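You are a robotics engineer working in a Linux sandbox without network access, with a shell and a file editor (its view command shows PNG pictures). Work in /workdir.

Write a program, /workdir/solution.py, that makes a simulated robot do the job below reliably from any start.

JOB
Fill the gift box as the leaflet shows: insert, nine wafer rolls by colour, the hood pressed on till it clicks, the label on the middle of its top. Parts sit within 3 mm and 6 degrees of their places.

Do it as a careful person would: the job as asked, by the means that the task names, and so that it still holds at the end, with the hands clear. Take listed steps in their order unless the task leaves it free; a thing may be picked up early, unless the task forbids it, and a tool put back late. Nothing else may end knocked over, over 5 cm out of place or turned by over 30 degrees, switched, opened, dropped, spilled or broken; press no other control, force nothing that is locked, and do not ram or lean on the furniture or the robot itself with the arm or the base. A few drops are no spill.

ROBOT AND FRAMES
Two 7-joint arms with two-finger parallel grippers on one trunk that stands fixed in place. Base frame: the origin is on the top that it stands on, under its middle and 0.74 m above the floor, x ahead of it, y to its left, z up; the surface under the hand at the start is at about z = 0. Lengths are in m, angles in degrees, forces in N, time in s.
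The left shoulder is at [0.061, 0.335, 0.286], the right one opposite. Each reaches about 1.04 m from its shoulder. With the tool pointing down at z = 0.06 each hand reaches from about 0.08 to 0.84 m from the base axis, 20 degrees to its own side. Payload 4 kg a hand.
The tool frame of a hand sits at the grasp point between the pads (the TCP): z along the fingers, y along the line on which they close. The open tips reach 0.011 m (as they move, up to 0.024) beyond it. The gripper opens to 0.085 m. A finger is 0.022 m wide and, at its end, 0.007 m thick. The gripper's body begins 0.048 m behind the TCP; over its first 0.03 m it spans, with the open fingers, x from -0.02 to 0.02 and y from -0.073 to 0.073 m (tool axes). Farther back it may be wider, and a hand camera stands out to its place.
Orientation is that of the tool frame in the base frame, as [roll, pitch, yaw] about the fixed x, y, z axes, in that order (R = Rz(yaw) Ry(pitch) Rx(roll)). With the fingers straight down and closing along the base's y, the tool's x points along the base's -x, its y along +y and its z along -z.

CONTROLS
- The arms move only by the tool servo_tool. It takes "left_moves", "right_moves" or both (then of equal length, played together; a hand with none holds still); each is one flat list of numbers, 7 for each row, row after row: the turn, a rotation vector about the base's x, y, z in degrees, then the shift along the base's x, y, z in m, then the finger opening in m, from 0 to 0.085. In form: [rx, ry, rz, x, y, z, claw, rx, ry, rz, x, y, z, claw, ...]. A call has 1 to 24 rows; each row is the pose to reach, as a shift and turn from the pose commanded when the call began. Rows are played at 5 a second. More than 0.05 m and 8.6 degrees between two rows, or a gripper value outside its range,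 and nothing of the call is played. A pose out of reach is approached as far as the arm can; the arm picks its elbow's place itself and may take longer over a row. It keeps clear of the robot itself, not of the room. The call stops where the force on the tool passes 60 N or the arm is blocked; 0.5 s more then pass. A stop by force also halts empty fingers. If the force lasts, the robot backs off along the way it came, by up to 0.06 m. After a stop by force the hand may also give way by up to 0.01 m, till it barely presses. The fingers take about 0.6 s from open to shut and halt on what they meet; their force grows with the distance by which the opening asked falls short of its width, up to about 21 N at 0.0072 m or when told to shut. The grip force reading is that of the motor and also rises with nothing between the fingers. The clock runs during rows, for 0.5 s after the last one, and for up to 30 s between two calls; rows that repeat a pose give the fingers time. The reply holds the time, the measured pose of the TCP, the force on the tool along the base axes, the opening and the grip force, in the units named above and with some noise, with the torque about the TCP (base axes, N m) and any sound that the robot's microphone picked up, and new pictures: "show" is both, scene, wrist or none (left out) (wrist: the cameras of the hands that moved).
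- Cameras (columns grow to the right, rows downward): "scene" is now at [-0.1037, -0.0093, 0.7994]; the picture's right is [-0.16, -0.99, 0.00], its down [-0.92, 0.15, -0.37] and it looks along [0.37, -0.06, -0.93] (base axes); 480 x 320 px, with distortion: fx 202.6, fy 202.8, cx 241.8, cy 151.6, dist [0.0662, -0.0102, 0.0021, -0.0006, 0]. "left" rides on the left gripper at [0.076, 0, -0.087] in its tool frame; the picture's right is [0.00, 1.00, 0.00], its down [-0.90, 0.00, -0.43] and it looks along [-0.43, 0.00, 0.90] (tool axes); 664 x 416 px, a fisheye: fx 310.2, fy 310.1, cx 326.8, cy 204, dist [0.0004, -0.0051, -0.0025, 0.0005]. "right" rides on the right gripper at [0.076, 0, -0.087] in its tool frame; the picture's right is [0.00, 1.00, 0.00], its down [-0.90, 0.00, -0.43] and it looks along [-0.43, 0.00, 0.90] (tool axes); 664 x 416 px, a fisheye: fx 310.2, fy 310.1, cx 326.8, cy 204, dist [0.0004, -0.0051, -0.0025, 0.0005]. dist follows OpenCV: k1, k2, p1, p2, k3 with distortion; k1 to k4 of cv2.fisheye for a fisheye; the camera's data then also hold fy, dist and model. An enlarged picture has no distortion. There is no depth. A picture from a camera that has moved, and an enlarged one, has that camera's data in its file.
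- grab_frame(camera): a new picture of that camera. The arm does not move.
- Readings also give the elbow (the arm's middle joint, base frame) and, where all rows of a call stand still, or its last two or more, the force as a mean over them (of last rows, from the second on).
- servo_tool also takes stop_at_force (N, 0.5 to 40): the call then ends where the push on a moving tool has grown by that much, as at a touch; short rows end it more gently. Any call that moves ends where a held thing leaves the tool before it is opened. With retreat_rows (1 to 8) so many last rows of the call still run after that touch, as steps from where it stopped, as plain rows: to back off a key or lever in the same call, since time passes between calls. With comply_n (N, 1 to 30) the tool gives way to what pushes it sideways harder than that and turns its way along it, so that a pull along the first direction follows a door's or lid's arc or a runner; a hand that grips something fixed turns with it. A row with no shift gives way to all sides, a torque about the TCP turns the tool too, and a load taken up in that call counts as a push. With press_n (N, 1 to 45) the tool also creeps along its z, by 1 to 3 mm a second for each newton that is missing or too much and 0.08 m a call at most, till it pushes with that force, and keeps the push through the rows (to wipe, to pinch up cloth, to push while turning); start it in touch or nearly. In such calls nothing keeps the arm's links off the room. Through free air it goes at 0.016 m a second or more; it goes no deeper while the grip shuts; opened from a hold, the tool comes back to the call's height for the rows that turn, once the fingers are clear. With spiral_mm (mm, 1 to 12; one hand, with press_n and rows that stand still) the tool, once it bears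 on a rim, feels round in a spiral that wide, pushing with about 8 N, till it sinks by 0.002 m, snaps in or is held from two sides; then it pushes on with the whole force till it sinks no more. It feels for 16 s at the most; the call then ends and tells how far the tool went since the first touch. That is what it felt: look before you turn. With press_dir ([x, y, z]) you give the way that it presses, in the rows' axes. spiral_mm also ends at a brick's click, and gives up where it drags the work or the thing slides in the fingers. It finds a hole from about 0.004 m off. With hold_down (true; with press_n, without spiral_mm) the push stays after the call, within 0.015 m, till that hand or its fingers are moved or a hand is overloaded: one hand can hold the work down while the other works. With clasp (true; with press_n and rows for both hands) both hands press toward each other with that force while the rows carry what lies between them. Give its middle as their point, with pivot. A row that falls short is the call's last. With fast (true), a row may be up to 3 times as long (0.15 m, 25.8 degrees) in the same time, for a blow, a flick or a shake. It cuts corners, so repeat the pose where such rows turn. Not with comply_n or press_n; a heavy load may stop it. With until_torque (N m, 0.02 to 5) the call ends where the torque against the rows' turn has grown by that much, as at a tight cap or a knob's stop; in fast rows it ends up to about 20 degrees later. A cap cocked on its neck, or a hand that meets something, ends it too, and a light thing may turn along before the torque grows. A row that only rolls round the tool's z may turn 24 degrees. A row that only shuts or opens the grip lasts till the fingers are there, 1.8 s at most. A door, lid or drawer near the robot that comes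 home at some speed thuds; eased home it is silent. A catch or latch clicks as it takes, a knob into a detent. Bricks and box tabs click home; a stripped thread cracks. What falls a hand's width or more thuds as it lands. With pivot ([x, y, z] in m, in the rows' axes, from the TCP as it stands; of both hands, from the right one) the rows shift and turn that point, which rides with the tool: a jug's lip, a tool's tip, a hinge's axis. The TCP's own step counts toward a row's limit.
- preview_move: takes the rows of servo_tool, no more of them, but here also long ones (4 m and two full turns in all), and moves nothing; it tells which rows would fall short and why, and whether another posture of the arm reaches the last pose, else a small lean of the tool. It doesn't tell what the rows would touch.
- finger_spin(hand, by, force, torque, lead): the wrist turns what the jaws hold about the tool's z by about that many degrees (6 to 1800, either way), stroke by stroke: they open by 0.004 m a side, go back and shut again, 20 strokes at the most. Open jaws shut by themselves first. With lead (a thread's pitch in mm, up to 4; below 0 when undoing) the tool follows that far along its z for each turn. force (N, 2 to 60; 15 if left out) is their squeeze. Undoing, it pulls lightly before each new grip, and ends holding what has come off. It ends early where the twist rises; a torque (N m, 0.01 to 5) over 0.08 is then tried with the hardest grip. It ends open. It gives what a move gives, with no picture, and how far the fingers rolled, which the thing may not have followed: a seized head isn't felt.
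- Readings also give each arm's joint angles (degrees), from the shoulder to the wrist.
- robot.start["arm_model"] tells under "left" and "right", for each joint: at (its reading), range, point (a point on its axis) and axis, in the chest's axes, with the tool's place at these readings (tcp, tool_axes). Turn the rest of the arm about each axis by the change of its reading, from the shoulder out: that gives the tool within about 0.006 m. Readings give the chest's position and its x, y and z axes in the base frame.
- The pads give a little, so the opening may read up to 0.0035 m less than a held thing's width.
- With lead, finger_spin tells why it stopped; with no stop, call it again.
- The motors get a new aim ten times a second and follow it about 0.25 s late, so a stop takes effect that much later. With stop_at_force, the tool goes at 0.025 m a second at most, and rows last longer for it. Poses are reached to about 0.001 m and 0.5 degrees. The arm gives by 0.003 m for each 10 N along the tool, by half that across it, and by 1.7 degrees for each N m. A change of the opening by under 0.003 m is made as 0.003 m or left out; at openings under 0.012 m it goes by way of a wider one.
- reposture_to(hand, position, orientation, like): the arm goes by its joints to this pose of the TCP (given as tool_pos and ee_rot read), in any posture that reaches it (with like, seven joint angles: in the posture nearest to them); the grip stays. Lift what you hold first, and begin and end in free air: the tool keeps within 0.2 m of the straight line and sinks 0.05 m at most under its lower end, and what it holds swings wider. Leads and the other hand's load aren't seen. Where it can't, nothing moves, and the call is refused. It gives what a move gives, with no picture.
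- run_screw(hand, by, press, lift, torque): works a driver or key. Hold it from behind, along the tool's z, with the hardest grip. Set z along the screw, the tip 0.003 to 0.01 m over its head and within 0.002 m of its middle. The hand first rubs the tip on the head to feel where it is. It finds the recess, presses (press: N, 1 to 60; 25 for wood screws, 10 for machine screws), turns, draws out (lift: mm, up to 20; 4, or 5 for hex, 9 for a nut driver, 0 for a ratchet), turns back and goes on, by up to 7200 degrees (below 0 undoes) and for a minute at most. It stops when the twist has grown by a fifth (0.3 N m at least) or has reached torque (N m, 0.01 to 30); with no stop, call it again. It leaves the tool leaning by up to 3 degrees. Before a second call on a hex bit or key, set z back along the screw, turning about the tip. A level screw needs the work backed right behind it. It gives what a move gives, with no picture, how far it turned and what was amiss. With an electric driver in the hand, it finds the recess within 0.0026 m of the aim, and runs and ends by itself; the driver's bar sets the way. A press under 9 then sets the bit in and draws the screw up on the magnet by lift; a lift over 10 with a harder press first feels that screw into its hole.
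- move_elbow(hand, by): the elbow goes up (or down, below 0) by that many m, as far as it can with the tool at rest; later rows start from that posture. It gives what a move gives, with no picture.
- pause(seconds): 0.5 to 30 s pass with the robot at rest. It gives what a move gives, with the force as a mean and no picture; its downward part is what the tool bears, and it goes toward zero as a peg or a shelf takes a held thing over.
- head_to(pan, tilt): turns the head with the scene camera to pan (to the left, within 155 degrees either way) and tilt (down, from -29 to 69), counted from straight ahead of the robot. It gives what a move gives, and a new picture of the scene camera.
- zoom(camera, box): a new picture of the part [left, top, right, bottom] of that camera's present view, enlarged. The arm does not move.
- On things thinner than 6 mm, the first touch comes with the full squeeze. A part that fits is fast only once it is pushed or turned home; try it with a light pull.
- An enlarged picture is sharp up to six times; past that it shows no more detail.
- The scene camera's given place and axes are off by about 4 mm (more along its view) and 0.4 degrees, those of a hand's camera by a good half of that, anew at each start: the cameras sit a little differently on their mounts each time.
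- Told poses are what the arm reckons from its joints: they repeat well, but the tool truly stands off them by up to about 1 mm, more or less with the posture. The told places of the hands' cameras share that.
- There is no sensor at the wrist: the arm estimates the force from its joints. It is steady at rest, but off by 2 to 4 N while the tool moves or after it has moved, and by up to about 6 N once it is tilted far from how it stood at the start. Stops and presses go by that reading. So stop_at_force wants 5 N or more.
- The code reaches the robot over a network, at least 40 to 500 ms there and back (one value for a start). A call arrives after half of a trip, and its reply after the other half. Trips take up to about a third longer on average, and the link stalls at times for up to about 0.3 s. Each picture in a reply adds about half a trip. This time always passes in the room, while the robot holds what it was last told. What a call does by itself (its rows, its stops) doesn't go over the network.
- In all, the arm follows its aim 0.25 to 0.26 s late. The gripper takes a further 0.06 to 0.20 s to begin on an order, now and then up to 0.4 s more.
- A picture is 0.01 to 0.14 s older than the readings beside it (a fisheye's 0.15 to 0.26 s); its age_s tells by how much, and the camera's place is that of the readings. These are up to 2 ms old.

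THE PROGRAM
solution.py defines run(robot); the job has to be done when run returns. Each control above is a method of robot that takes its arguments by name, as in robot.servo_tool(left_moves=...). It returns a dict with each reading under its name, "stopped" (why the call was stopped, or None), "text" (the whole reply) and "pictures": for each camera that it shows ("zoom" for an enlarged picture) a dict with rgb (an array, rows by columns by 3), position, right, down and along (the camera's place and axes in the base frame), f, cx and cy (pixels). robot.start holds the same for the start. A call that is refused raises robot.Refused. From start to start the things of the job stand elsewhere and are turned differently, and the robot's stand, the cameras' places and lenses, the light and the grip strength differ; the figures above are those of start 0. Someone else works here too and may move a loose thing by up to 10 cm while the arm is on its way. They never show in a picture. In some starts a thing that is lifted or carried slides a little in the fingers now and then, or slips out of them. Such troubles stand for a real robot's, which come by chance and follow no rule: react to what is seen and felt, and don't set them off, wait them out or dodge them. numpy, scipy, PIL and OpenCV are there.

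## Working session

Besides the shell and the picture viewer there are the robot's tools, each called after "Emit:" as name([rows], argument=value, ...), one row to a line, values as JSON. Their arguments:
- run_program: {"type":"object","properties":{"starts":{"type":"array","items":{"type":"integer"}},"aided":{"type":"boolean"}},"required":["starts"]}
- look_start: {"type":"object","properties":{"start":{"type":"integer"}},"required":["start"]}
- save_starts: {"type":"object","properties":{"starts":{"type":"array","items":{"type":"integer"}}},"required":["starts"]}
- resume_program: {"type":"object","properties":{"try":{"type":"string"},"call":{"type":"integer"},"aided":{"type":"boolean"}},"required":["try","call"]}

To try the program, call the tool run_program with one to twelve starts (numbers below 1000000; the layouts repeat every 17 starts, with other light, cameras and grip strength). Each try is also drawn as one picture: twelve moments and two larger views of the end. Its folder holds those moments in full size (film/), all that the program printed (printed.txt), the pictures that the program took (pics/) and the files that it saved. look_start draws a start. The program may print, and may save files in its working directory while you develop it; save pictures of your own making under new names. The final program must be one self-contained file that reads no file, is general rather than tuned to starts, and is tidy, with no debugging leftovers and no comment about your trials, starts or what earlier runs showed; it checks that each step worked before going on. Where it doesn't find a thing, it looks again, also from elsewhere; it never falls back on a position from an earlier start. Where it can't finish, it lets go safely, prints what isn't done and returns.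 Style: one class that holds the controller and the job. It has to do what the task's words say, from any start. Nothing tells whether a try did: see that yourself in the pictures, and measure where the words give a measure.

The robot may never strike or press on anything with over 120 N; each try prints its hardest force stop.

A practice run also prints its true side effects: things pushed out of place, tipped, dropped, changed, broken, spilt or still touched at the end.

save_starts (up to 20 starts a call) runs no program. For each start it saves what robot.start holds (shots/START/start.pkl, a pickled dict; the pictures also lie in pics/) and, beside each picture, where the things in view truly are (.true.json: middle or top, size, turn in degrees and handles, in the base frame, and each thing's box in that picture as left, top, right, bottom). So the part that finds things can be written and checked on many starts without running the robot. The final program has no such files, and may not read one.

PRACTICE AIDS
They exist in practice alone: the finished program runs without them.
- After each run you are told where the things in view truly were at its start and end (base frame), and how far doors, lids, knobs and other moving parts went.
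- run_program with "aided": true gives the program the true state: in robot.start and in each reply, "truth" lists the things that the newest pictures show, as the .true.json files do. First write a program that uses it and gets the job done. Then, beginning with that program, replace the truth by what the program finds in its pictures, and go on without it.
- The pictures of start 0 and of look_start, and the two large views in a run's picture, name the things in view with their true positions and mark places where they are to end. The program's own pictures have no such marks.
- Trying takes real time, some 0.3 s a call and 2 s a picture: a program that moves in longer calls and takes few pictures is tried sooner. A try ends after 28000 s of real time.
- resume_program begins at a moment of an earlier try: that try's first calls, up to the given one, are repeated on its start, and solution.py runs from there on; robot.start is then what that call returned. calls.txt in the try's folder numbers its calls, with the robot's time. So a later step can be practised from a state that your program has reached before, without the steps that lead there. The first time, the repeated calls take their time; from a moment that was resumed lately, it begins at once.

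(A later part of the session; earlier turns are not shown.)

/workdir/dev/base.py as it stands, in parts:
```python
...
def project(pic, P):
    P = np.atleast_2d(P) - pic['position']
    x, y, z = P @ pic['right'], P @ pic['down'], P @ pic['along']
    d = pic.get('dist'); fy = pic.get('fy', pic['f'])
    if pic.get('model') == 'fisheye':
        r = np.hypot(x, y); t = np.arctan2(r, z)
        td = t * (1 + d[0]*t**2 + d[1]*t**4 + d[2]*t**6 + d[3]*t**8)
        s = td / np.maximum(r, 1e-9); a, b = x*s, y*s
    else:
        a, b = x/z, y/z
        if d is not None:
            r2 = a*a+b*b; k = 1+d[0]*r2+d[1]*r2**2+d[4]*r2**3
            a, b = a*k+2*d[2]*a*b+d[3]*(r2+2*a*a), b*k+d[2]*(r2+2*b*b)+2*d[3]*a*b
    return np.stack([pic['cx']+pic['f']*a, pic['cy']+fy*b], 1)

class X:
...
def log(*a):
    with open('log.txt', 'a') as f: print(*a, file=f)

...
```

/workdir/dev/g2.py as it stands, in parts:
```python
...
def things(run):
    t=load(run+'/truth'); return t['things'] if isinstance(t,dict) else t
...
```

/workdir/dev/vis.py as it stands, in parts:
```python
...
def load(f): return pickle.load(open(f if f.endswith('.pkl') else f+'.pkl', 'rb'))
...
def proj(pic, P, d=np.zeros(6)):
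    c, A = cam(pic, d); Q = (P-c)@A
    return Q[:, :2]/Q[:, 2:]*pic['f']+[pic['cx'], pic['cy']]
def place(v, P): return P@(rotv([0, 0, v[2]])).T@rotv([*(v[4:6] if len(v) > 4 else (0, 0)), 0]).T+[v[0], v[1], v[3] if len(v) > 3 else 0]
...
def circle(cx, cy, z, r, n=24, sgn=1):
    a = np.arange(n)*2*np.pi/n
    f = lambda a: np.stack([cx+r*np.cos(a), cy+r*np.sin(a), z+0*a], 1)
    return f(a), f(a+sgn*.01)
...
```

View /workdir/pics/m.png

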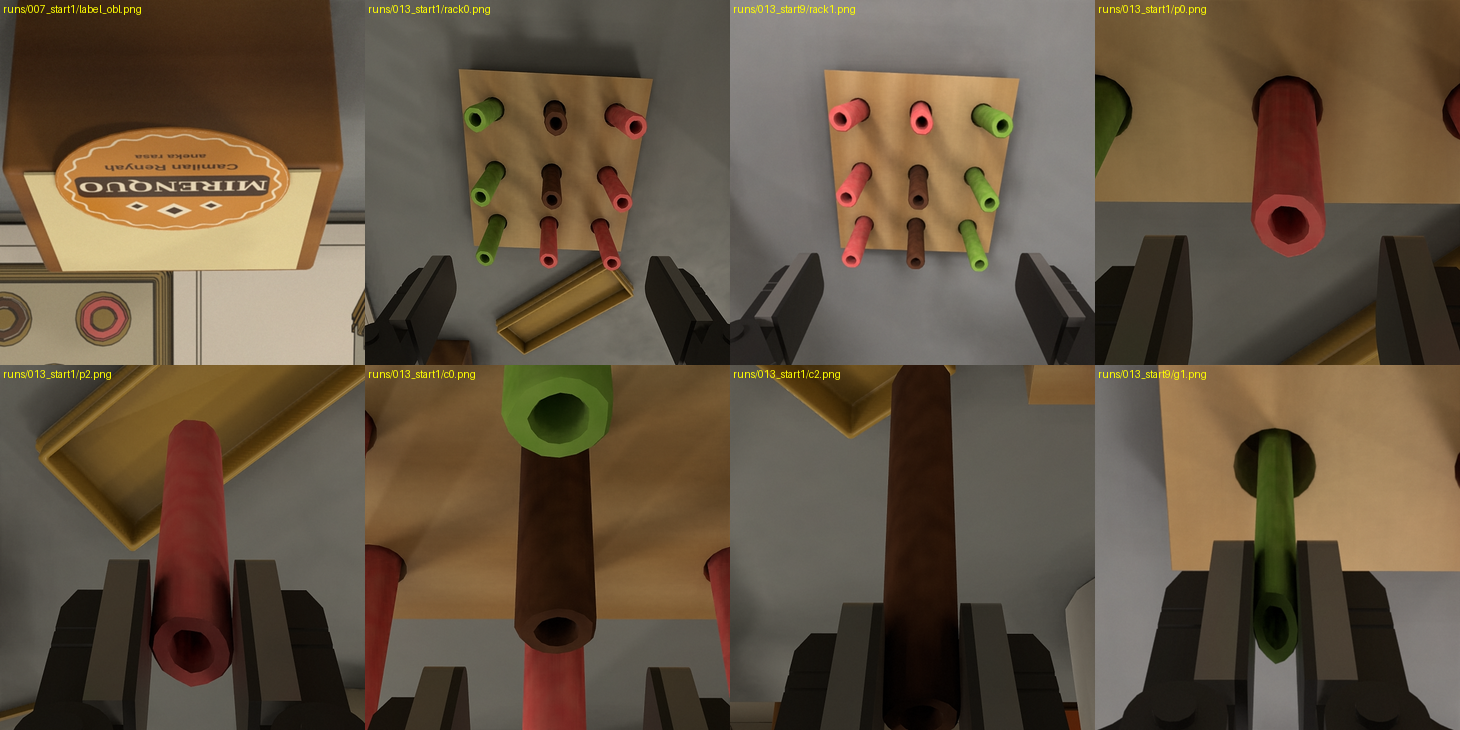

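```bash
cd /workdir
cat > dev/t1.py <<'EOF'
import sys; sys.path.insert(0,'dev')
from vis import *
from g2 import things
for run in ('runs/013_start1','runs/013_start9'):
    for n in ('base0','base1','insert0','insert2','hood0','rack0'):
        p=load(run+'/'+n); a=p['rgb'].reshape(-1,3); print(run,n,np.median(a,0))
# ortho of block & rack & gripper
def ortho(p,c,yaw,z,half,cell):
    s=np.arange(-half,half,cell); X,Y=np.meshgrid(s,-s); P=place([*c[:2],np.radians(yaw)],np.c_[X.ravel(),Y.ravel(),X.ravel()*0+z])
    uv=proj(p,P).astype(np.float32).reshape(len(s),len(s),2); im=cv2.remap(p['rgb'],uv[...,0],uv[...,1],cv2.INTER_LINEAR)[...,::-1].copy()
    for k in range(0,len(s),int(round(.01/cell))): cv2.line(im,(k,0),(k,8),(0,0,255)); cv2.line(im,(0,k),(8,k),(0,0,255))
    return im
import pickle
t0=pickle.load(open('shots/0/start.pkl','rb'))
import json,glob
T=json.load(open(glob.glob('shots/0/pics/*scene.true.json')[0])); T=T['things'] if isinstance(T,dict) else T
l=[t for t in T if t['name']=='gift label'][0]; print(l)
a=ortho(load('runs/003_start0/wz_block'),l['centre'],l['yaw'],.046,.07,.0002)
r=[t for t in things('runs/013_start1') if 'rack' in t['name']][0]
b=ortho(load('runs/013_start1/rack0'),r['centre'],r['yaw'],.03,.0875,.00025)
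cv2.imwrite('pics/m.png',np.hstack([a[:700,:700],b[:700,:700]]))
EOF
python dev/t1.py
```

```text
runs/013_start1 base0 [99. 94. 82.]
runs/013_start1 base1 [99. 93. 83.]
runs/013_start1 insert0 [104. 101.  92.]
runs/013_start1 insert2 [93. 91. 82.]
runs/013_start1 hood0 [100.  96.  86.]
runs/013_start1 rack0 [98. 90. 72.]
runs/013_start9 base0 [117. 113. 108.]
runs/013_start9 base1 [135. 128. 124.]
runs/013_start9 insert0 [125. 122. 118.]
runs/013_start9 insert2 [117. 113. 109.]
runs/013_start9 hood0 [140. 134. 128.]
runs/013_start9 rack0 [134. 123. 107.]
{'name': 'gift label', 'centre': [0.385, 0.103, 0.046], 'size': [0.048, 0.048, 0.0], 'yaw': -104.0, 'tilt': 0, 'foot_top_z': [0.046, 0.047], 'box': [194, 112, 205, 122]}
```

View /workdir/pics/m.png

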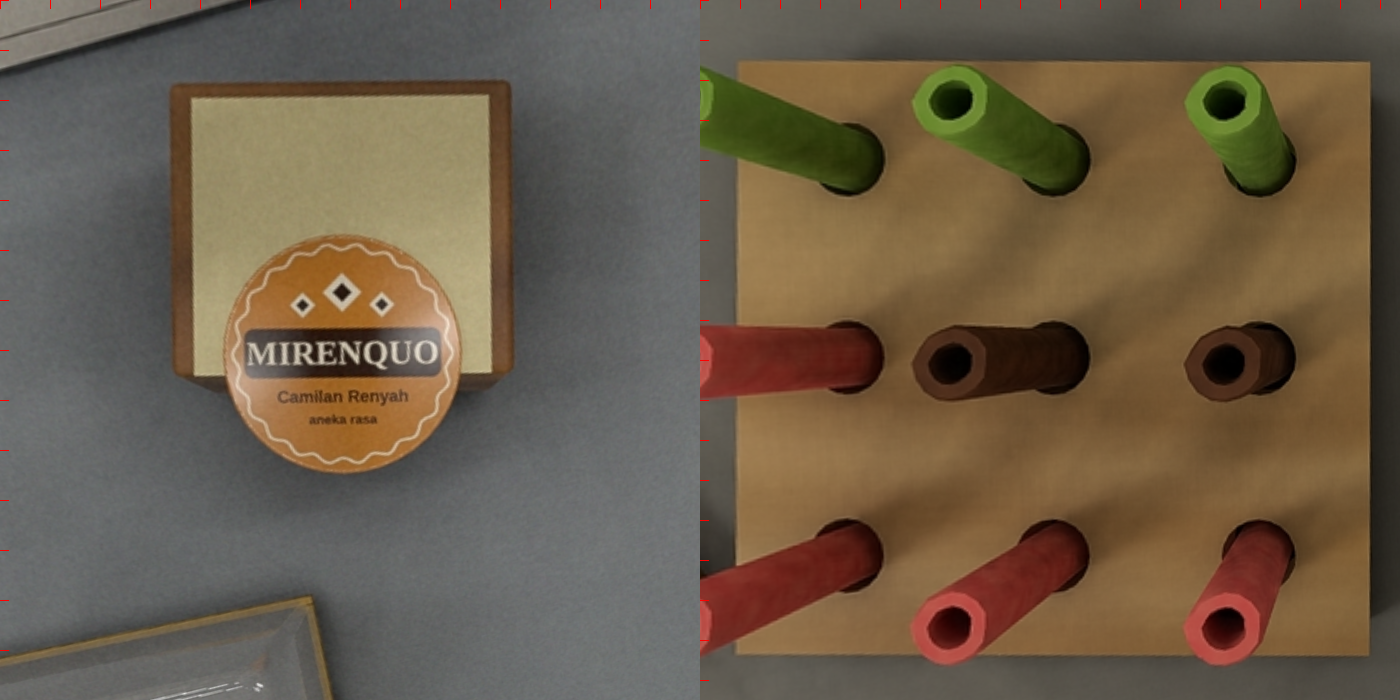

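```bash
mkdir -p /workdir/dev/parts && cd /workdir && cat > dev/parts/a_head.py <<'EOF'
"""Fill the wafer gift box: insert, nine rolls, hood, label.

The head camera finds the things, and each hand's own camera measures them again from close by.
Poses are 4 x 4 matrices in the base frame; a thing's origin is the middle of its underside.
"""
from itertools import product
from types import SimpleNamespace

import cv2
import numpy as np
from scipy.ndimage import gaussian_filter1d
from scipy.optimize import least_squares
from scipy.spatial.transform import Rotation

HANDS = ('left', 'right')
OTHER = {'left': 'right', 'right': 'left'}

# The parts: length, width and height.
SIZE = {'base': (0.173, 0.060, 0.020), 'insert': (0.160, 0.0472, 0.030), 'hood': (0.173, 0.060, 0.086),
        'rack': (0.160, 0.150, 0.030), 'block': (0.070, 0.060, 0.046), 'leaflet': (0.420, 0.190, 0.265)}
SEAT = {'insert': 0.003, 'hood': 0.010}          # heights at which these rest on the base
ROLL_RADIUS, ROLL_BORE, ROLL_LENGTH, ROLL_TOP = 0.0075, 0.0041, 0.085, 0.090
HOLE_RADIUS, LABEL_RADIUS = 0.0088, 0.024
HOLES = np.array([(0.016 * (i - 4), 0.0118 if i % 2 else -0.0118) for i in range(9)])
SLOTS = np.array(list(product((-0.052, 0, 0.052), (-0.05, 0, 0.05))))
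LABEL_ON_BLOCK = (0, -0.025, 0.0463)

# The leaflet's steps 3 to 5: the holes, counted along the insert, that each colour goes into.
FILLING = {'pink': (0, 3, 5, 8), 'chocolate': (2, 6), 'green': (1, 4, 7)}

# Weights on a picture's three tones (red, yellow, light).
WARM, LIGHT, BLUE = np.array([1, 1, 0]), np.array([0, 0, 1]), np.array([-1 / 3, -2 / 3, 1])


def frame(position=(0, 0, 0), yaw=0.0, pitch=0.0, roll=0.0):
    pose = np.eye(4)
    pose[:3, :3] = Rotation.from_euler('xyz', [roll, pitch, yaw], degrees=True).as_matrix()
    pose[:3, 3] = position
    return pose


def twist(six):
    """The pose with this shift and rotation vector (radians)."""
    pose = np.eye(4)
    pose[:3, :3] = cv2.Rodrigues(np.array(six[3:], float))[0]
    pose[:3, 3] = six[:3]
    return pose


def carry(pose, points):
    return np.asarray(points, float) @ pose[:3, :3].T + pose[:3, 3]


def shifted(pose, by):
    return twist([*by, 0, 0, 0]) @ pose


def raised(pose, by):
    return shifted(pose, (0, 0, by))


def yaw_of(pose):
    return np.degrees(np.arctan2(pose[1, 0], pose[0, 0]))


def apart(a, b):
    """Distance (m) and angle (degrees) between two poses."""
    cosine = (np.trace(a[:3, :3].T @ b[:3, :3]) - 1) / 2
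    return np.linalg.norm(a[:3, 3] - b[:3, 3]), np.degrees(np.arccos(np.clip(cosine, -1, 1)))


def ramp(values, low, high):
    return np.clip((values - low) / (high - low), 0, 1)


def arc(centre, radius, start=0.0, end=345.0, count=24):
    """Points and tangents of a level arc."""
    angle = np.radians(np.linspace(start, end, count))
    x, y = np.cos(angle), np.sin(angle)
    return np.c_[x, y, 0 * x] * radius + centre, np.c_[-y, x, 0 * x] * np.sign(end - start)


def line(start, end, count):
    """Points and tangents of a straight edge."""
    way = np.subtract(end, start, dtype=float)
    return np.linspace(start, end, count), np.tile(way / np.linalg.norm(way), (count, 1))


def sides(length, width, profile, eye):
    """The four outermost edges, as seen from eye, of a block whose sides run through (inset, height)."""
    profile, edges = np.array(profile), []
    for out, half, run in (((1, 0), length, width), ((0, 1), width, length),
                           ((-1, 0), length, width), ((0, -1), width, length)):
        reach = half / 2 - profile[:, 0]
        best = np.argmax((reach - eye[:2] @ out) / (eye[2] - profile[:, 1]))
        middle = np.array([*np.multiply(out, reach[best]), profile[best, 1]])
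        way = np.array([-out[1], out[0], 0]) * (run / 2 - 0.005)
        edges.append(line(middle - way, middle + way, int(8 + 130 * run)))
    return edges


EOF
cat > dev/parts/c_vision.py <<'EOF'
    # ------------------------------------------------------------------ pictures

    def camera_pose(self, picture):
        pose = np.eye(4)
        axes = np.stack([picture['right'], picture['down'], picture['along']], 1)
        pose[:3, :3] = Rotation.from_matrix(axes).as_matrix()
        pose[:3, 3] = picture['position']
        return pose

    def develop(self, camera, picture, points):
        """Turn a picture into tones that are zero on the bare table, whatever the light."""
        shot = SimpleNamespace(camera=camera, told=self.camera_pose(picture), f=picture['f'],
                               centre=np.array([picture['cx'], picture['cy']]), hidden=None)
        logs = np.log(picture['rgb'].astype(np.float32) + 4)
        shot.tone = np.dstack([logs[..., 0] - logs[..., 1], logs[..., 1] - logs[..., 2], logs.mean(2)])
        if camera not in self.table_tone:
            ground = np.linspace(points.min(0), points.max(0), 40)
            tones = self.sample(shot, np.array([(x, y, 0) for x in ground[:, 0] for y in ground[:, 1]]))
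            tones = tones[np.isfinite(tones[:, 0])]
            off = np.linalg.norm((tones - np.median(tones, 0)) * (1, 1, 0.2), axis=1)
            self.table_tone[camera] = np.median(tones[off <= np.median(off)], 0)
        shot.tone -= self.table_tone[camera]
        return shot

    def eye(self, shot):
        """Where the camera truly was for this picture."""
        return shot.told @ self.trim[shot.camera]

    def project(self, shot, points, eye=None):
        eye = self.eye(shot) if eye is None else eye
        local = (points - eye[:3, 3]) @ eye[:3, :3]
        return local[..., :2] / np.maximum(local[..., 2:], 1e-3) * shot.f + shot.centre

    def pixels(self, image, places):
        """The image at these places; not-a-number outside it."""
        grid = places.astype(np.float32).reshape(len(places), -1, 2)
        values = cv2.remap(image, grid, None, cv2.INTER_LINEAR, borderValue=[np.nan] * 4)
        return values.reshape(places.shape[:-1] + image.shape[2:])

    def sample(self, shot, points):
        return self.pixels(shot.tone, self.project(shot, points))

    def hide(self, shot, balls):
        """Mark what these balls (x, y, z, radius) cover, so that no edge is sought there."""
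        shot.hidden = np.zeros(shot.tone.shape[:2], np.float32)
        eye = self.eye(shot)
        balls = balls[(balls[:, :3] - eye[:3, 3]) @ eye[:3, 2] > 0.02]
        radii = balls[:, 3] * shot.f / ((balls[:, :3] - eye[:3, 3]) @ eye[:3, 2])
        for place, radius in zip(self.project(shot, balls[:, :3]), radii):
            cv2.circle(shot.hidden, (int(place[0]), int(place[1])), int(radius), 1.0, -1)

    # ------------------------------------------------------------------ finding things

    def likeness(self, colour, tone):
        """How much a tone looks like this colour, from 0 to 1."""
        red, yellow, light = np.moveaxis(tone, -1, 0)
        if colour == 'pink':
            return ramp(red, 0.35, 0.5) * ramp(red - 1.6 * yellow, 0.1, 0.3)
        if colour == 'green':
            return ramp(-red, 0.06, 0.15) * ramp(yellow, 0.25, 0.45)
        if colour == 'chocolate':
            return ramp(red, 0.2, 0.32) * ramp(-light, 0.35, 0.6) * ramp(red - 0.6 * yellow, 0, 0.1) \
                * ramp(2.6 * yellow - red, -0.1, 0.1)
        if colour == 'orange':
            return ramp(red, 0.2, 0.3) * ramp(yellow, 0.3, 0.45) * ramp(light, -0.75, -0.5)
        return ramp(yellow, 0.12, 0.3) * ramp(red, 0.0, 0.08) * ramp(light, -1.2, -0.8)

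    def stencils(self, name, x, y):
        """A thing seen from above, as layers: height, evidence, where it is high, where it is low."""
        radius = np.hypot(x, y)
        length, width, height = SIZE.get(name, (0, 0, 0))
        rim = np.maximum(abs(x) - length / 2, abs(y) - width / 2)

        def colour(kind):
            return lambda tone: self.likeness(kind, tone)

        def brightness(tone):
            return ramp(tone @ BLUE, -0.45, 0.3)

        def thin_gold(tone):
            warmth = np.minimum(tone[..., 1] + np.minimum(tone[..., 0], 0), 0.4)
            return ramp(cv2.morphologyEx(warmth, cv2.MORPH_TOPHAT, np.ones((5, 5))), 0.03, 0.13)

        if name == 'base':
            return [(0.012, colour('gold'), rim < -0.005, abs(rim - 0.012) < 0.005)]
        if name == 'insert':
            hole = np.min([np.hypot(x - a, y - b) for a, b in HOLES], 0)
            face = (rim < -0.001) & (hole > 0.010)
            return [(height, brightness, face, hole < 0.007), (height, brightness, face, abs(rim - 0.005) < 0.003)]
        if name == 'hood':
            return [(0.0015, thin_gold, abs(rim + 0.001) < 0.0012, abs(abs(rim + 0.001) - 0.007) < 0.002)]
        if name == 'rack':
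            return [(0.02, lambda tone: ramp(abs(tone[..., 0]) + tone[..., 1], 0.15, 0.35),
                     abs(rim + 0.015) < 0.01, abs(rim - 0.015) < 0.01)]
        if name == 'label':
            return [(0, colour('orange'), abs(radius - 0.017) < 0.006, abs(radius - 0.03) < 0.004)]
        if name == 'block':
            disc = np.hypot(x, y - LABEL_ON_BLOCK[1])
            return [(height, colour('orange'), abs(disc - 0.017) < 0.006, abs(disc - 0.03) < 0.004),
                    (height, lambda tone: ramp(tone[..., 2], 0.05, 0.25) * ramp(tone[..., 1], 0.05, 0.15),
                     (rim < -0.006) & (disc > 0.026), (abs(rim - 0.004) < 0.006) | (disc < 0.022))]
        if name == 'leaflet':
            return [(0, lambda tone: ramp(tone[..., 2], 0.05, 0.2), (rim < 0) & (y < -0.03),
                     (rim > 0.005) & (rim < 0.03) & (y < -0.07))]
        face = abs(radius - 0.0058) < 0.0012
        return [(0, colour(name), face, abs(radius - 0.011) < 0.002),
                (0, lambda tone: ramp(tone[..., 2], -2.6, -0.6), face, radius < 0.0033)]

    def search(self, shots, name, around, reach, yaws):
        """Slide a thing's stencils over top views of the pictures: the best pose, and its score up to 1."""
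        half = max(SIZE[name][:2]) * 0.6 + 0.03 if name in SIZE else 0.036
        cell = {'leaflet': 0.005, 'rack': 0.003}.get(name, 0.0015 if name in SIZE else 0.0005)
        edge, count = int(half / cell), (np.ones(2) * reach / cell).astype(int)
        steps = [np.arange(-edge - n, edge + n + 1) * cell for n in count]
        plane = np.dstack([*np.meshgrid(*steps, indexing='ij'), np.zeros((len(steps[0]), len(steps[1])))]) + around
        u, v = np.meshgrid(*[np.arange(-edge, edge + 1) * cell] * 2, indexing='ij')
        views, best = {}, (-1.0, None)
        for yaw in yaws:
            c, s = np.cos(np.radians(yaw)), np.sin(np.radians(yaw))
            layers, total = self.stencils(name, c * u + s * v, c * v - s * u), 0
            for index, (height, evidence, high, low) in enumerate(layers):
                if index not in views:
                    tones = np.array([self.top_view(shot, plane + (0, 0, height), cell) for shot in shots])
                    tone = np.nansum(tones, 0) / np.maximum(np.isfinite(tones).sum(0), 1)
                    views[index] = evidence(tone.astype(np.float32)).astype(np.float32)
                stencil = (high / high.sum() - low / low.sum()).astype(np.float32)
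                total = total + cv2.matchTemplate(views[index], stencil, cv2.TM_CCORR) / len(layers)
            place = np.unravel_index(total.argmax(), total.shape)
            if total[place] > best[0]:
                best = (float(total[place]), frame(np.r_[(place - count) * cell, 0] + around, yaw))
        return best[1], best[0]

    def top_view(self, shot, plane, cell):
        distance = np.linalg.norm(plane.mean((0, 1)) - shot.told[:3, 3])
        blurred = cv2.GaussianBlur(shot.tone, None, 0.35 * cell * shot.f / distance)
        return self.pixels(blurred, self.project(shot, plane))

    # ------------------------------------------------------------------ measuring things

    def outline(self, name, eye):
        """A thing's sharp edges as seen from eye: points, tangents (the thing on their left) and their look."""
        facing = np.degrees(np.arctan2(eye[1], eye[0]))
        if name == 'base':
            profile = [(0.0006, 0.0003), (0.0001, 0.0093), (0.0005, 0.0099), (0.0025, 0.0196), (0.003, 0.02)]
            return [(*edge, WARM) for edge in sides(*SIZE[name][:2], profile, eye)]
        if name == 'insert':
            length, width, height = SIZE[name]
            holes = [arc((*hole, height), HOLE_RADIUS, 345, 0) for hole in HOLES]
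            return [(*edge, BLUE) for edge in holes + sides(length, width, [(0, height)], eye)]
        if name == 'hood':
            return [(*edge, 'band') for edge in sides(*SIZE[name][:2], [(0.0008, 0.0015)], eye)]
        if name == 'label':
            return [(*arc((0, 0, 0), LABEL_RADIUS, 0, 354, 60), WARM)]
        if name == 'block':
            liner = [line((0.03, -0.015, 0.046), (0.03, 0.023, 0.046), 14),
                     line((0.027, 0.026, 0.046), (-0.027, 0.026, 0.046), 14),
                     line((-0.03, 0.023, 0.046), (-0.03, -0.015, 0.046), 14)]
            return [(*arc(LABEL_ON_BLOCK, LABEL_RADIUS, 0, 354, 60), WARM)] + [(*edge, LIGHT) for edge in liner]
        far_rim = (*arc((0, 0, 0), ROLL_RADIUS, facing + 110, facing + 250, 14), 'any')
        if name == 'roll top':
            return [far_rim, (*arc((0, 0, 0), ROLL_BORE, 345, 0), LIGHT)]
        flanks = arc((0, 0, 0), ROLL_RADIUS, facing - 85, facing + 85, 2)[0]
        return [far_rim, (*arc((0, 0, -ROLL_LENGTH), ROLL_RADIUS, facing - 65, facing + 65, 20), 'any')] + \
            [(*line(flank - (0, 0, 0.025), flank - (0, 0, ROLL_LENGTH - 0.002), 24), 'any') for flank in flanks]

    def edge_points(self, shot, eye, points, tangents, look, reach):
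        """Seek an edge across each of these points: where it lies, its normal, and whether it is clear."""
        places = self.project(shot, points, eye)
        along = self.project(shot, points + 1e-4 * tangents, eye) - places
        along /= np.linalg.norm(along, axis=1, keepdims=True) + 1e-12
        normal = along[:, ::-1] * (-1, 1)
        scale = shot.f / np.median((points - eye[:3, 3]) @ eye[:3, 2])
        blur = max(1.0, 0.12 * reach * scale, 0.0007 * scale * (look is not None and str(look) == 'band'))
        span = np.ceil(reach * scale + 1)
        steps = np.arange(-span - 2 * blur, span + 2 * blur, 0.5)
        across = places[:, None] + steps[:, None] * normal[:, None]
        tones = np.mean([self.pixels(shot.tone, across + k * along[:, None]) for k in (-3, -1.5, 0, 1.5, 3)], 0)
        seen = np.isfinite(tones).all((1, 2))
        if shot.hidden is not None:
            seen &= self.pixels(shot.hidden, places) < 0.5
        tones = np.nan_to_num(tones)
        if str(look) == 'band':
            response = -gaussian_filter1d(tones @ WARM, 2 * blur, order=2, mode='nearest') * 16 * blur ** 2
        else:
            slope = gaussian_filter1d(tones, 2 * blur, axis=1, order=1, mode='nearest') * 5 * blur
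            response = np.linalg.norm(slope * (1.5, 1, 0.5), axis=2) if str(look) == 'any' else -slope @ look
        peak = (response[:, 1:-1] >= response[:, :-2]) & (response[:, 1:-1] >= response[:, 2:])
        favour = np.where(abs(steps) <= span, 1 - 0.5 * (steps / span) ** 2, 0)[1:-1]
        index = (response[:, 1:-1] * peak * favour).argmax(1) + 1
        before, strength, after = (response[np.arange(len(points)), index + k] for k in (-1, 0, 1))
        offset = steps[index] + 0.25 * (before - after) / np.minimum(before - 2 * strength + after, -1e-9)
        clear = seen & (strength > 0.08) & (abs(offset) <= span)
        return places + offset[:, None] * normal, normal, scale, seen, clear

    def fit(self, shots, name, pose, slack, reach=0.004, calibrate=False):
        """Move a thing's pose until its outline lies on the pictures' edges.

        slack tells how far it may plausibly be off along and about its own axes (m, degrees). With
        calibrate, the camera's place on its mount is fitted too. Returns the pose and the share of
        the outline in view that found its edge.
        """
        slack = np.r_[slack[:3], np.radians(slack[3:]), [0.003] * 3 * calibrate, [0.004] * 3 * calibrate]
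        free = np.flatnonzero(slack)

        def unpack(values):
            full = np.zeros(12)
            full[free] = values * slack[free]
            return pose @ twist(full[:6]), [self.eye(shot) @ twist(full[6:]) for shot in shots]

        def misses(values):
            thing, eyes = unpack(values)
            return np.concatenate([
                ((found - self.project(shot, carry(thing, points), eye)) * normal).sum(1) / scale
                for shot, eye, (points, found, normal, scale) in zip(shots, eyes, marks)])

        def cost(values):
            miss = misses(values)
            robust = np.sign(miss) * tolerance * np.sqrt(np.log1p((miss / tolerance) ** 2))
            return np.r_[robust / (2 * tolerance), values]

        values = np.zeros(len(free))
        for span in (reach, 0.6 * reach, max(0.3 * reach, 0.0009), 0.0007):
            (thing, eyes), marks, in_view, tolerance = unpack(values), [], 0, span / 5
            for shot, eye in zip(shots, eyes):
                pieces = []
                for points, tangents, look in self.outline(name, carry(np.linalg.inv(thing), eye[:3, 3])):
                    found, normal, scale, seen, clear = self.edge_points(
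                        shot, eye, carry(thing, points), tangents @ thing[:3, :3].T, look, span)
                    pieces.append((points[clear], found[clear], normal[clear], np.full(clear.sum(), scale)))
                    in_view += seen.sum()
                marks.append([np.concatenate(column) for column in zip(*pieces)])
            if sum(len(mark[0]) for mark in marks) < 15:
                return pose, 0.0
            values = least_squares(cost, values, method='lm', diff_step=1e-4, xtol=1e-5).x
        thing, eyes = unpack(values)
        share = float((abs(misses(values)) < 0.0004).sum() / in_view)
        if calibrate and share > 0.6:
            self.trim[shots[0].camera] = np.linalg.inv(shots[0].told) @ eyes[0]
        return thing, share

    def rack_colours(self, shots, rack):
        """The colour of the roll in each of the rack's slots, or None where it is empty."""
        colours = []
        for slot in SLOTS:
            shaft = carry(rack, [(slot[0] + a, slot[1] + b, z) for z in np.linspace(0.055, 0.078, 6)
                                 for a, b in product((-0.003, 0.003), repeat=2)])
            tones = np.concatenate([self.sample(shot, shaft) for shot in shots])
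            votes = {colour: np.nanmean(np.r_[self.likeness(colour, tones), 0]) for colour in FILLING}
            colour = max(votes, key=votes.get)
            colours.append(colour if votes[colour] > 0.3 else None)
        return colours

EOF
cat > dev/off.py <<'EOF'
"""offline harness: class with only the vision part"""
import pickle, sys, time
src=open('dev/parts/a_head.py').read()+"class GiftBox:\n"+open('dev/parts/c_vision.py').read()
exec(compile(src,'core','exec'))
np.set_printoptions(precision=2, suppress=True, linewidth=170)
def load(f): return pickle.load(open(f+'.pkl','rb'))
def new():
    g=GiftBox(); g.table_tone={}; g.trim={k:np.eye(4) for k in ('scene','left','right')}; return g
NAMES={'gift box base':'base','holed insert':'insert','clear hood':'hood','roll rack':'rack','label block':'block','leaflet':'leaflet','gift label':'label'}
def truth(run):
    t=load(run+'/truth'); t=t['things'] if isinstance(t,dict) else t
    return {NAMES[x['name']]:x for x in t if x['name'] in NAMES},[x for x in t if 'wafer' in x['name']]
def err(p,t,sym=180):
    return np.r_[(p[:2,3]-t['centre'][:2])*1000,(yaw_of(p)-t['yaw']+sym/2)%sym-sym/2]
EOF
cat > dev/t2.py <<'EOF'
exec(open('dev/off.py').read())
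for i in range(17,29):
    run='runs/004_start%d'%i; g=new(); T,rolls=truth(run)
    pts=np.array([[.15,-.35,0],[.45,.35,0]])
    shots=[g.develop('scene',load(run+'/tile%d'%k),pts) for k in (2,3,0,1)]
    s='%d '%i; t0=time.time()
    for name,yaws,sym in (('base',range(0,180,3),180),('insert',range(0,360,3),360),('hood',range(0,180,2),180),('rack',range(-135,-45,3),90),('block',range(0,360,6),360),('leaflet',range(-120,-59,3),360)):
        p,sc=g.search(shots,name,(.32,0,0) if name!='leaflet' else (.6,0,0),(.24,.5),yaws)
        s+='| %s %.2f %s'%(name[:3],sc,err(p,T[name],sym).round(0).astype(int))
        if name=='rack': s+=''.join((c or '-')[0] for c in g.rack_colours(shots,p))
    print(s,'%.1fs'%(time.time()-t0))
EOF
python dev/t2.py
```

```text
17 | bas 1.00 [1 0 1]| ins 0.77 [3 5 1]| hoo 0.63 [4 4 1]| rac 0.90 [4 4 0]ppgpcgpcg| blo 0.85 [3 5 2]| lea 0.47 [10  6 -2] 2.0s
18 | bas 1.00 [-13  -1  -1]| ins 0.78 [-8  1  1]| hoo 0.60 [-7  1  0]| rac 0.84 [-13  -1   0]ppgpcgpcg| blo 0.86 [-11  -1  -1]| lea 0.34 [-2 -5 -3] 1.9s
19 | bas 1.00 [-2 -1  1]| ins 0.77 [1 3 0]| hoo 0.65 [ 1  4 -1]| rac 0.92 [-2  4  0]ppgpcgpcg| blo 0.86 [-3  3  1]| lea 0.53 [ 0  1 -3] 1.9s
20 | bas 1.00 [-6 -8  1]| ins 0.76 [-2 -1  0]| hoo 0.66 [-2 -2 -1]| rac 0.89 [-3 -3  0]ppgpcgpcg| blo 0.86 [-3 -3  2]| lea 0.44 [ 89 -78   7] 2.0s
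21 | bas 0.99 [-4  0 -1]| ins 0.78 [1 3 1]| hoo 0.64 [0 3 0]| rac 0.86 [-1  3  0]ppgpcgpcg| blo 0.84 [-1  3  3]| lea 0.30 [10 -5 -1] 2.0s
22 | bas 1.00 [-2 -8 -1]| ins 0.77 [0 0 0]| hoo 0.64 [ 2 -1  0]| rac 0.87 [ 1 -6  0]ppgpcgpcg| blo 0.88 [ 1 -3 -1]| lea 0.44 [-162  422   32] 2.0s
23 | bas 1.00 [-5 -3  0]| ins 0.76 [-2  4 -1]| hoo 0.56 [-1  5  0]| rac 0.88 [-3  0 -2]ppgpcgpcg| blo 0.86 [-1  4  3]| lea 0.35 [62 30  2] 2.0s
24 | bas 1.00 [ 0 -2  1]| ins 0.76 [5 1 0]| hoo 0.59 [5 3 0]| rac 0.92 [7 0 0]ppgpcgpcg| blo 0.86 [ 4  1 -2]| lea 0.45 [ 92 -75   6] 2.0s
25 | bas 1.00 [-8  4  4]| ins 0.70 [-5  4  0]| hoo 0.63 [-6  6  0]| rac 0.90 [-5  2  1]ppgpcgpcg| blo 0.87 [-6  4  1]| lea 0.37 [ 4  3 -3] 2.1s
26 | bas 1.00 [-11   2   1]| ins 0.67 [-3  3  0]| hoo 0.58 [-4  2 -1]| rac 0.86 [-7  5  0]ppgpcgpcg| blo 0.83 [-8  3 -3]| lea 0.18 [-284  306  -21] 2.1s
27 | bas 1.00 [ 3 -8 -1]| ins 0.80 [ 7 -4  1]| hoo 0.61 [ 8 -4  0]| rac 0.88 [ 7 -5  0]ppgpcgpcg| blo 0.85 [ 6 -3  0]| lea 0.41 [ 58 -18  16] 2.2s
28 | bas 1.00 [ 0 -4  1]| ins 0.75 [4 0 0]| hoo 0.55 [ 3 -2  0]| rac 0.89 [ 4 -2  0]ppgpcgpcg| blo 0.88 [ 1 -2 -3]| lea 0.44 [ 7  0 -2] 2.1s
```

```bash
cd /workdir && cat >> dev/off.py <<'EOF'
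def undist(p):
    K=np.array([[p['f'],0,p['cx']],[0,p.get('fy',p['f']),p['cy']],[0,0,1]]); K2=K.copy(); K2[1,1]=p['f']
    q=dict(p); q['rgb']=cv2.undistort(p['rgb'],K,np.array(p['dist']),None,K2); return q
EOF
cat > dev/t3.py <<'EOF'
exec(open('dev/off.py').read())
ims=[]
for i in (17,20,22,23,26,27):
    run='runs/004_start%d'%i; g=new(); T,rolls=truth(run)
    pts=np.array([[.15,-.35,0],[.45,.35,0]])
    sh=g.develop('scene',undist(load(run+'/scene')),pts)
    L=frame([*T['leaflet']['centre'][:2],0],T['leaflet']['yaw'])
    x,y=np.meshgrid(np.arange(-.3,.3,.00125),np.arange(.15,-.2,-.00125))
    t=np.nan_to_num(g.sample(sh,carry(L,np.dstack([x,y,0*x]))))
    im=np.clip(128+t[...,2]*300,0,255).astype(np.uint8); im[int((.15+.0965)/.00125),::8]=0
    ims.append(im)
cv2.imwrite('pics/m.png',np.vstack([np.hstack(ims[:3]),np.hstack(ims[3:])]))
EOF
python dev/t3.py
```

```text
(no output)
```

View /workdir/pics/m.png

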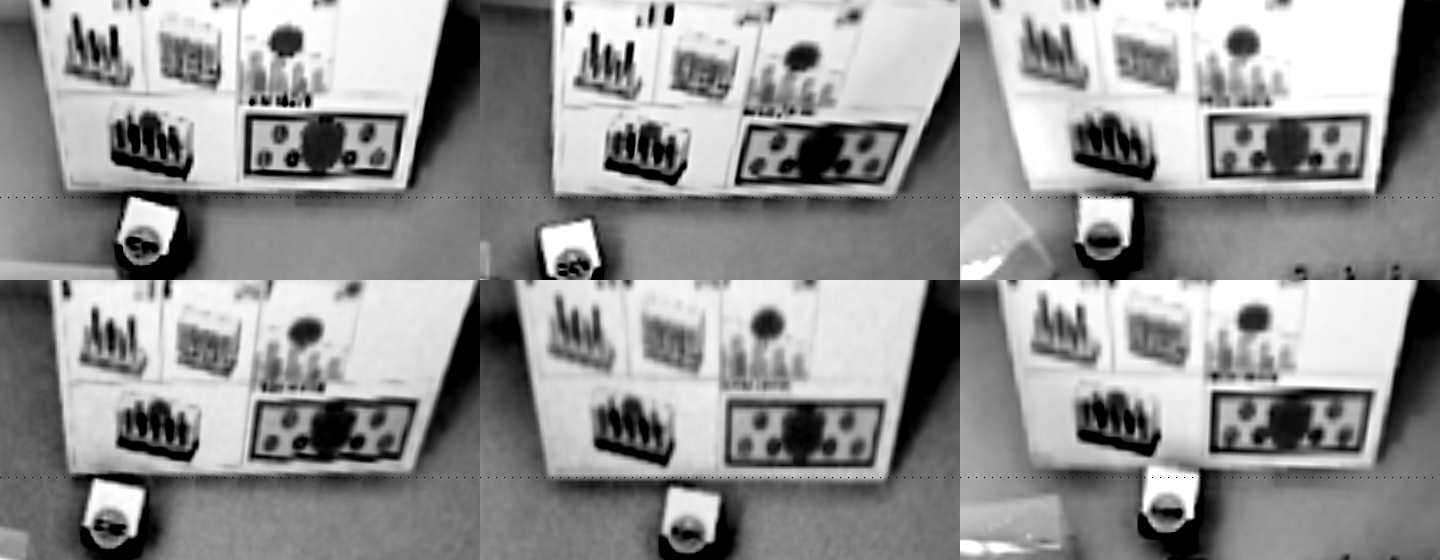

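```bash
cd /workdir && python - <<'EOF'
p='dev/parts/c_vision.py'; s=open(p).read()
s=s.replace("""            return [(0, lambda tone: ramp(tone[..., 2], 0.05, 0.2), (rim < 0) & (y < -0.03),
                     (rim > 0.005) & (rim < 0.03) & (y < -0.07))]
""","""            return [(0, paper, (rim < 0) & (y < -0.04), (rim > 0.003) & (rim < 0.025) & (y < -0.07))]
""")
s=s.replace("""        if name == 'base':
            return [(0.012""","""        def paper(tone):
            return ramp(np.maximum(tone[..., 2], np.minimum(tone[..., 1], 0.2)), -0.1, 0.25)

        if name == 'base':
            return [(0.012""")
open(p,'w').write(s)
EOF
cat > dev/t3.py <<'EOF'
exec(open('dev/off.py').read())
for i in range(17,29):
    run='runs/004_start%d'%i; g=new(); T,rolls=truth(run)
    pts=np.array([[.15,-.35,0],[.45,.35,0]])
    sh=g.develop('scene',undist(load(run+'/scene')),pts)
    p,sc=g.search([sh],'leaflet',(.62,0,0),(.2,.35),range(-123,-56,3)); print(i,round(sc,2),err(p,T['leaflet'],360),end=' ; ')
print()
for run in ('runs/013_start1','runs/013_start9'):
    g=new(); T,rolls=truth(run)
    for name,yaws,sym in (('base',range(0,180,3),180),('insert',range(0,360,3),360),('hood',range(0,180,2),180),('rack',range(-135,-45,3),90)):
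        c=np.r_[T[name]['centre'][:2],0]
        shots=[g.develop('right',load(run+'/%s%d'%(name,k)),c+[[-.12,-.12,0],[.12,.12,0]]) for k in range(2 if name=='rack' else 3)]
        if name=='base':
            p,sc=g.search(shots[:1],name,c,.1,yaws); t0=time.time(); p,sh=g.fit(shots,name,p,(.005,.005,0,0,0,3),.006,True)
            print('calib',err(p,T[name]),sh,g.trim['right'][:3,3]*1000,np.degrees(cv2.Rodrigues(g.trim['right'][:3,:3])[0].ravel()),time.time()-t0)
        for s in shots:
            p,sc=g.search([s],name,c,.1,yaws)
            if name=='rack':
                cols=g.rack_colours([s],p); print(run,name,'%.2f'%sc,err(p,T[name],sym),''.join((c or '-')[0] for c in cols))
                out=[]
                for slot,col in zip(SLOTS,cols):
                    r,sc=g.search([s],col,carry(p,[*slot,ROLL_TOP]),.012,[0]); r2,sh=g.fit([s],'roll top',r,(.003,.003,0,0,0,0),.0015)
                    tr=min(rolls,key=lambda t:np.linalg.norm(t['centre'][:2]-r[:2,3])); out.append('%s %.2f %.2f %s'%(col[0],sc,sh,err(r2,tr)[:2].round(1)))
                print('   ',' '.join(out))
                continue
            p2,sh=g.fit([s],name,p,(.005,.005,0,0,0,3)); p3,sh3=g.fit([s],name,p2,(.005,.005,.002,.3,.3,3),.001)
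            print(run,name,'%.2f'%sc,err(p,T[name],sym),'fit',err(p2,T[name],sym),'%.2f'%sh,'free',err(p3,T[name],sym),'z %.2f'%(p3[2,3]*1000),np.degrees(p3[2,:2]))
EOF
python dev/t3.py
```

```text
17 0.49 [10.  6. -2.] ; 18 0.5 [-2.  0. -3.] ; 19 0.58 [0. 1. 0.] ; 20 0.54 [ 4. -3.  1.] ; 21 0.49 [ 5.  5. -1.] ; 22 0.43 [ 8. -8. -1.] ; 23 0.46 [ 7.  0. -1.] ; 24 0.38 [12.  0.  0.] ; 25 0.44 [-1.  3.  0.] ; 26 0.44 [ 1.  1. -3.] ; 27 0.42 [13. -8. -2.] ; 28 0.48 [ 7.  0. -2.] ; 
calib [-0.97 -1.66  0.07] 0.9925925925925926 [-0.12 -1.28 -3.06] [-0.34 -0.12 -0.04] 0.057341575622558594
runs/013_start1 base 0.99 [-6.  -1.5 -1. ] fit [-0.95 -1.68  0.07] 1.00 free [-0.95 -1.66  0.05] z 0.06 [-0.09  0.  ]
runs/013_start1 base 0.98 [-6.  -1.5 -1. ] fit [-4.92 -4.92  0.04] 0.81 free [-4.91 -4.91  0.03] z -0.59 [-0.  0.]
runs/013_start1 base 0.97 [ 6.  -1.5 -1. ] fit [-1.05 -1.7   0.08] 0.98 free [-1.06 -1.72  0.06] z 0.05 [0.05 0.04]
runs/013_start1 insert 0.79 [ 0.  -1.5  1. ] fit [-0.83 -1.78 -0.03] 1.00 free [-0.78 -1.87 -0.05] z 0.46 [-0.09 -0.13]
runs/013_start1 insert 0.77 [ 0.  -1.5  1. ] fit [-0.5  -1.33 -0.06] 1.00 free [-0.46 -1.24 -0.05] z 0.33 [ 0.05 -0.03]
runs/013_start1 insert 0.76 [-1.5 -1.5  1. ] fit [-0.91 -1.66 -0.06] 1.00 free [-0.93 -1.65 -0.04] z 0.15 [-0.06  0.09]
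runs/013_start1 hood 0.86 [ 0.  -1.5  0. ] fit [-0.52 -1.87 -0.41] 0.54 free [-0.7  -2.23 -0.39] z 1.67 [ 0.17 -0.21]
runs/013_start1 hood 0.78 [ 0.  -1.5  0. ] fit [ 0.17 -1.54 -0.42] 0.48 free [ 0.53 -1.78 -0.46] z 2.16 [0.27 0.44]
runs/013_start1 hood 0.51 [ 0.  -1.5  0. ] fit [-0.05 -0.95 -0.45] 0.43 free [ 0.11 -0.86 -0.46] z 1.20 [ 0.19 -0.09]
runs/013_start1 rack 0.90 [-3.  3.  0.] ppgpcgpcg
    p 0.66 0.76 [-1.4 -1.4] p 0.66 0.71 [-1.5 -1.5] g 0.68 0.55 [-1.6 -1.6] p 0.70 0.74 [-0.9 -1. ] c 0.83 0.66 [-1.7 -1.5] g 0.72 0.58 [-1.7 -1.5] p 0.72 0.82 [-1. -1.] c 0.86 0.63 [-1.8 -1.3] g 0.78 0.53 [-1.8 -1.4]
runs/013_start1 rack 0.92 [ 0. -6.  0.] ppgpcgpcg
    p 0.66 0.74 [-0.9 -0.4] p 0.80 0.55 [-0.8 -0.5] g 0.75 0.66 [-1.5 -0.8] p 0.58 0.82 [-1.1 -0.5] c 0.75 0.84 [-1.  -0.4] g 0.66 0.68 [-1.6 -0.7] p 0.52 0.87 [-1.4 -0.5] c 0.67 0.58 [-1.6 -0.6] g 0.54 0.61 [-1.8 -0.1]
calib [ 2.02 -1.32  0.31] 0.9555555555555556 [ 0.14  1.19 -1.32] [-0.16 -0.26 -0.14] 0.0569150447845459
runs/013_start9 base 0.99 [ 4.5 -7.5  1. ] fit [ 5.36 -3.08  0.3 ] 0.81 free [ 5.36 -3.06  0.31] z -0.18 [ 0.05 -0.01]
runs/013_start9 base 1.00 [ 4.5 -6.   1. ] fit [ 2.08 -1.41  0.33] 1.00 free [ 2.14 -1.43  0.27] z -0.01 [ 0.19 -0.06]
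runs/013_start9 base 0.98 [ 3.  -7.5  1. ] fit [ 2.05 -1.29  0.27] 1.00 free [ 2.09 -1.29  0.3 ] z -0.04 [ 0.11 -0.03]
runs/013_start9 insert 0.76 [4.5 0.  0. ] fit [ 3.54 -0.36 -0.21] 1.00 free [ 3.69 -0.51 -0.19] z 0.42 [-0.05 -0.09]
runs/013_start9 insert 0.76 [3. 0. 0.] fit [ 3.58 -0.07 -0.18] 1.00 free [ 3.67  0.19 -0.19] z 0.75 [0.01 0.02]
runs/013_start9 insert 0.71 [3. 0. 0.] fit [ 3.15 -0.42 -0.09] 1.00 free [ 2.97 -0.49 -0.16] z 0.41 [-0.14 -0.03]
runs/013_start9 hood 0.77 [-45.  -37.5  -1. ] fit [-45.41 -38.18  -1.54] 0.69 free [-45.3  -36.84  -1.54] z 2.11 [-0.18  0.14]
runs/013_start9 hood 0.68 [-45. -36.  -1.] fit [-44.52 -36.62  -1.65] 0.50 free [-43.81 -36.34  -1.59] z 3.60 [-0.22 -0.05]
runs/013_start9 hood 0.67 [-45.  -37.5  -1. ] fit [-44.59 -37.69  -1.59] 0.48 free [-43.94 -37.04  -1.56] z 2.27 [-0.13  0.34]
runs/013_start9 rack 0.92 [0. 3. 0.] ppgpcgpcg
    p 0.58 0.63 [ 1.  -1.4] p 0.59 0.61 [ 0.7 -1.4] g 0.62 0.61 [ 0.6 -1.5] p 0.64 0.61 [ 1.9 -0.6] c 0.76 0.55 [ 0.8 -1.3] g 0.67 0.58 [ 0.9 -1.2] p 0.66 0.66 [ 1.9 -0.8] c 0.84 0.55 [ 0.8 -1.1] g 0.73 0.55 [ 1.1 -1.2]
runs/013_start9 rack 0.91 [ 0. -6.  0.] ppgpcgpcg
    p 0.59 0.68 [ 1.5 -0.4] p 0.79 0.53 [ 1.7 -0.3] g 0.71 0.63 [ 0.8 -0.7] p 0.50 0.71 [ 1.5 -0.6] c 0.65 0.66 [ 1.6 -0.3] g 0.57 0.58 [ 0.9 -0.6] p 0.44 0.71 [ 1.5 -0.7] c 0.57 0.47 [ 1.5 -0. ] g 0.47 0.53 [ 0.9 -0.2]
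```

```bash
cd /workdir && cat >> dev/off.py <<'EOF'
def overlay(g,shot,rgb,name,pose,sc=2,reach=.0007):
    im=cv2.resize(rgb[...,::-1],None,fx=sc,fy=sc,interpolation=cv2.INTER_CUBIC); eye=g.eye(shot)
    if shot.hidden is not None:
        cs,_=cv2.findContours(cv2.resize(shot.hidden,None,fx=sc,fy=sc).astype(np.uint8),cv2.RETR_LIST,cv2.CHAIN_APPROX_NONE); cv2.drawContours(im,cs,-1,(255,128,0),1)
    for pts,tan,look in g.outline(name,carry(np.linalg.inv(pose),eye[:3,3])):
        f,n,s,seen,clear=g.edge_points(shot,eye,carry(pose,pts),tan@pose[:3,:3].T,look,reach)
        for uv,col in ((g.project(shot,carry(pose,pts)),(255,0,255)),(f[clear],(255,255,0))):
            for u,v in uv:
                if abs(u)+abs(v)<5000: cv2.circle(im,(int((u+.5)*sc*16-8),int((v+.5)*sc*16-8)),18,col,-1,cv2.LINE_AA,4)
    return im
def calib(run):
    g=new(); T,rolls=truth(run); c=np.r_[T['base']['centre'][:2],0]
    shots=[g.develop('right',load(run+'/base%d'%k),c+[[-.12,-.12,0],[.12,.12,0]]) for k in range(3)]
    p,sc=g.search(shots[:1],'base',c,.1,range(0,180,3)); g.fit(shots,'base',p,(.005,.005,0,0,0,3),.007,True)
    return g,T,rolls
EOF
sed -i "s/return \[(0.012, colour('gold'), rim < -0.005, abs(rim - 0.012) < 0.005)\]/return [(0.014, colour('gold'), rim < 0, abs(rim - 0.008) < 0.008)]/" dev/parts/c_vision.py
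cat > dev/t4.py <<'EOF'
exec(open('dev/off.py').read())
run='runs/013_start1'; g,T,rolls=calib(run)
ims=[]
pic=load(run+'/hood0'); s=g.develop('right',pic,None); p,sc=g.search([s],'hood',np.r_[T['hood']['centre'][:2],0],.1,range(0,180,2)); p,sh=g.fit([s],'hood',p,(.005,.005,0,0,0,3))
im=overlay(g,s,pic['rgb'],'hood',p,5); ims+= [im[650:1150,2250:2750],im[1500:2000,550:1050],im[1750:2250,800:1300]]
for n,col in (('p0','pink'),('c0','chocolate'),('g0','green')):
    pic=load(run+'/'+n); s=g.develop('right',pic,None); e=g.eye(s); t=min([r for r in rolls if col in r['name']],key=lambda r:np.linalg.norm(r['centre'][:2]-np.array(pic['last']['right_tool_pos'][:2])))
    r,sc=g.search([s],col,np.r_[t['centre'][:2],.09],.012,[0]); r2,sh=g.fit([s],'roll top',r,(.003,.003,0,0,0,0),.0015); print(n,sc,sh,err(r2,t))
    u,v=(g.project(s,r2[:3,3][None])[0]*3).astype(int); ims.append(overlay(g,s,pic['rgb'],'roll top',r2,3)[v-250:v+250,u-250:u+250])
cv2.imwrite('pics/m.png',np.vstack([np.hstack(ims[:3]),np.hstack(ims[3:])]))
EOF
python dev/t4.py
```

```text
p0 0.713060736656189 0.6842105263157895 [ -1.27  -1.46 -90.  ]
c0 0.711428701877594 0.7631578947368421 [  0.8  -1.  -90. ]
g0 0.7565879225730896 0.631578947368421 [ -1.25  -1.9  -90.  ]
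```

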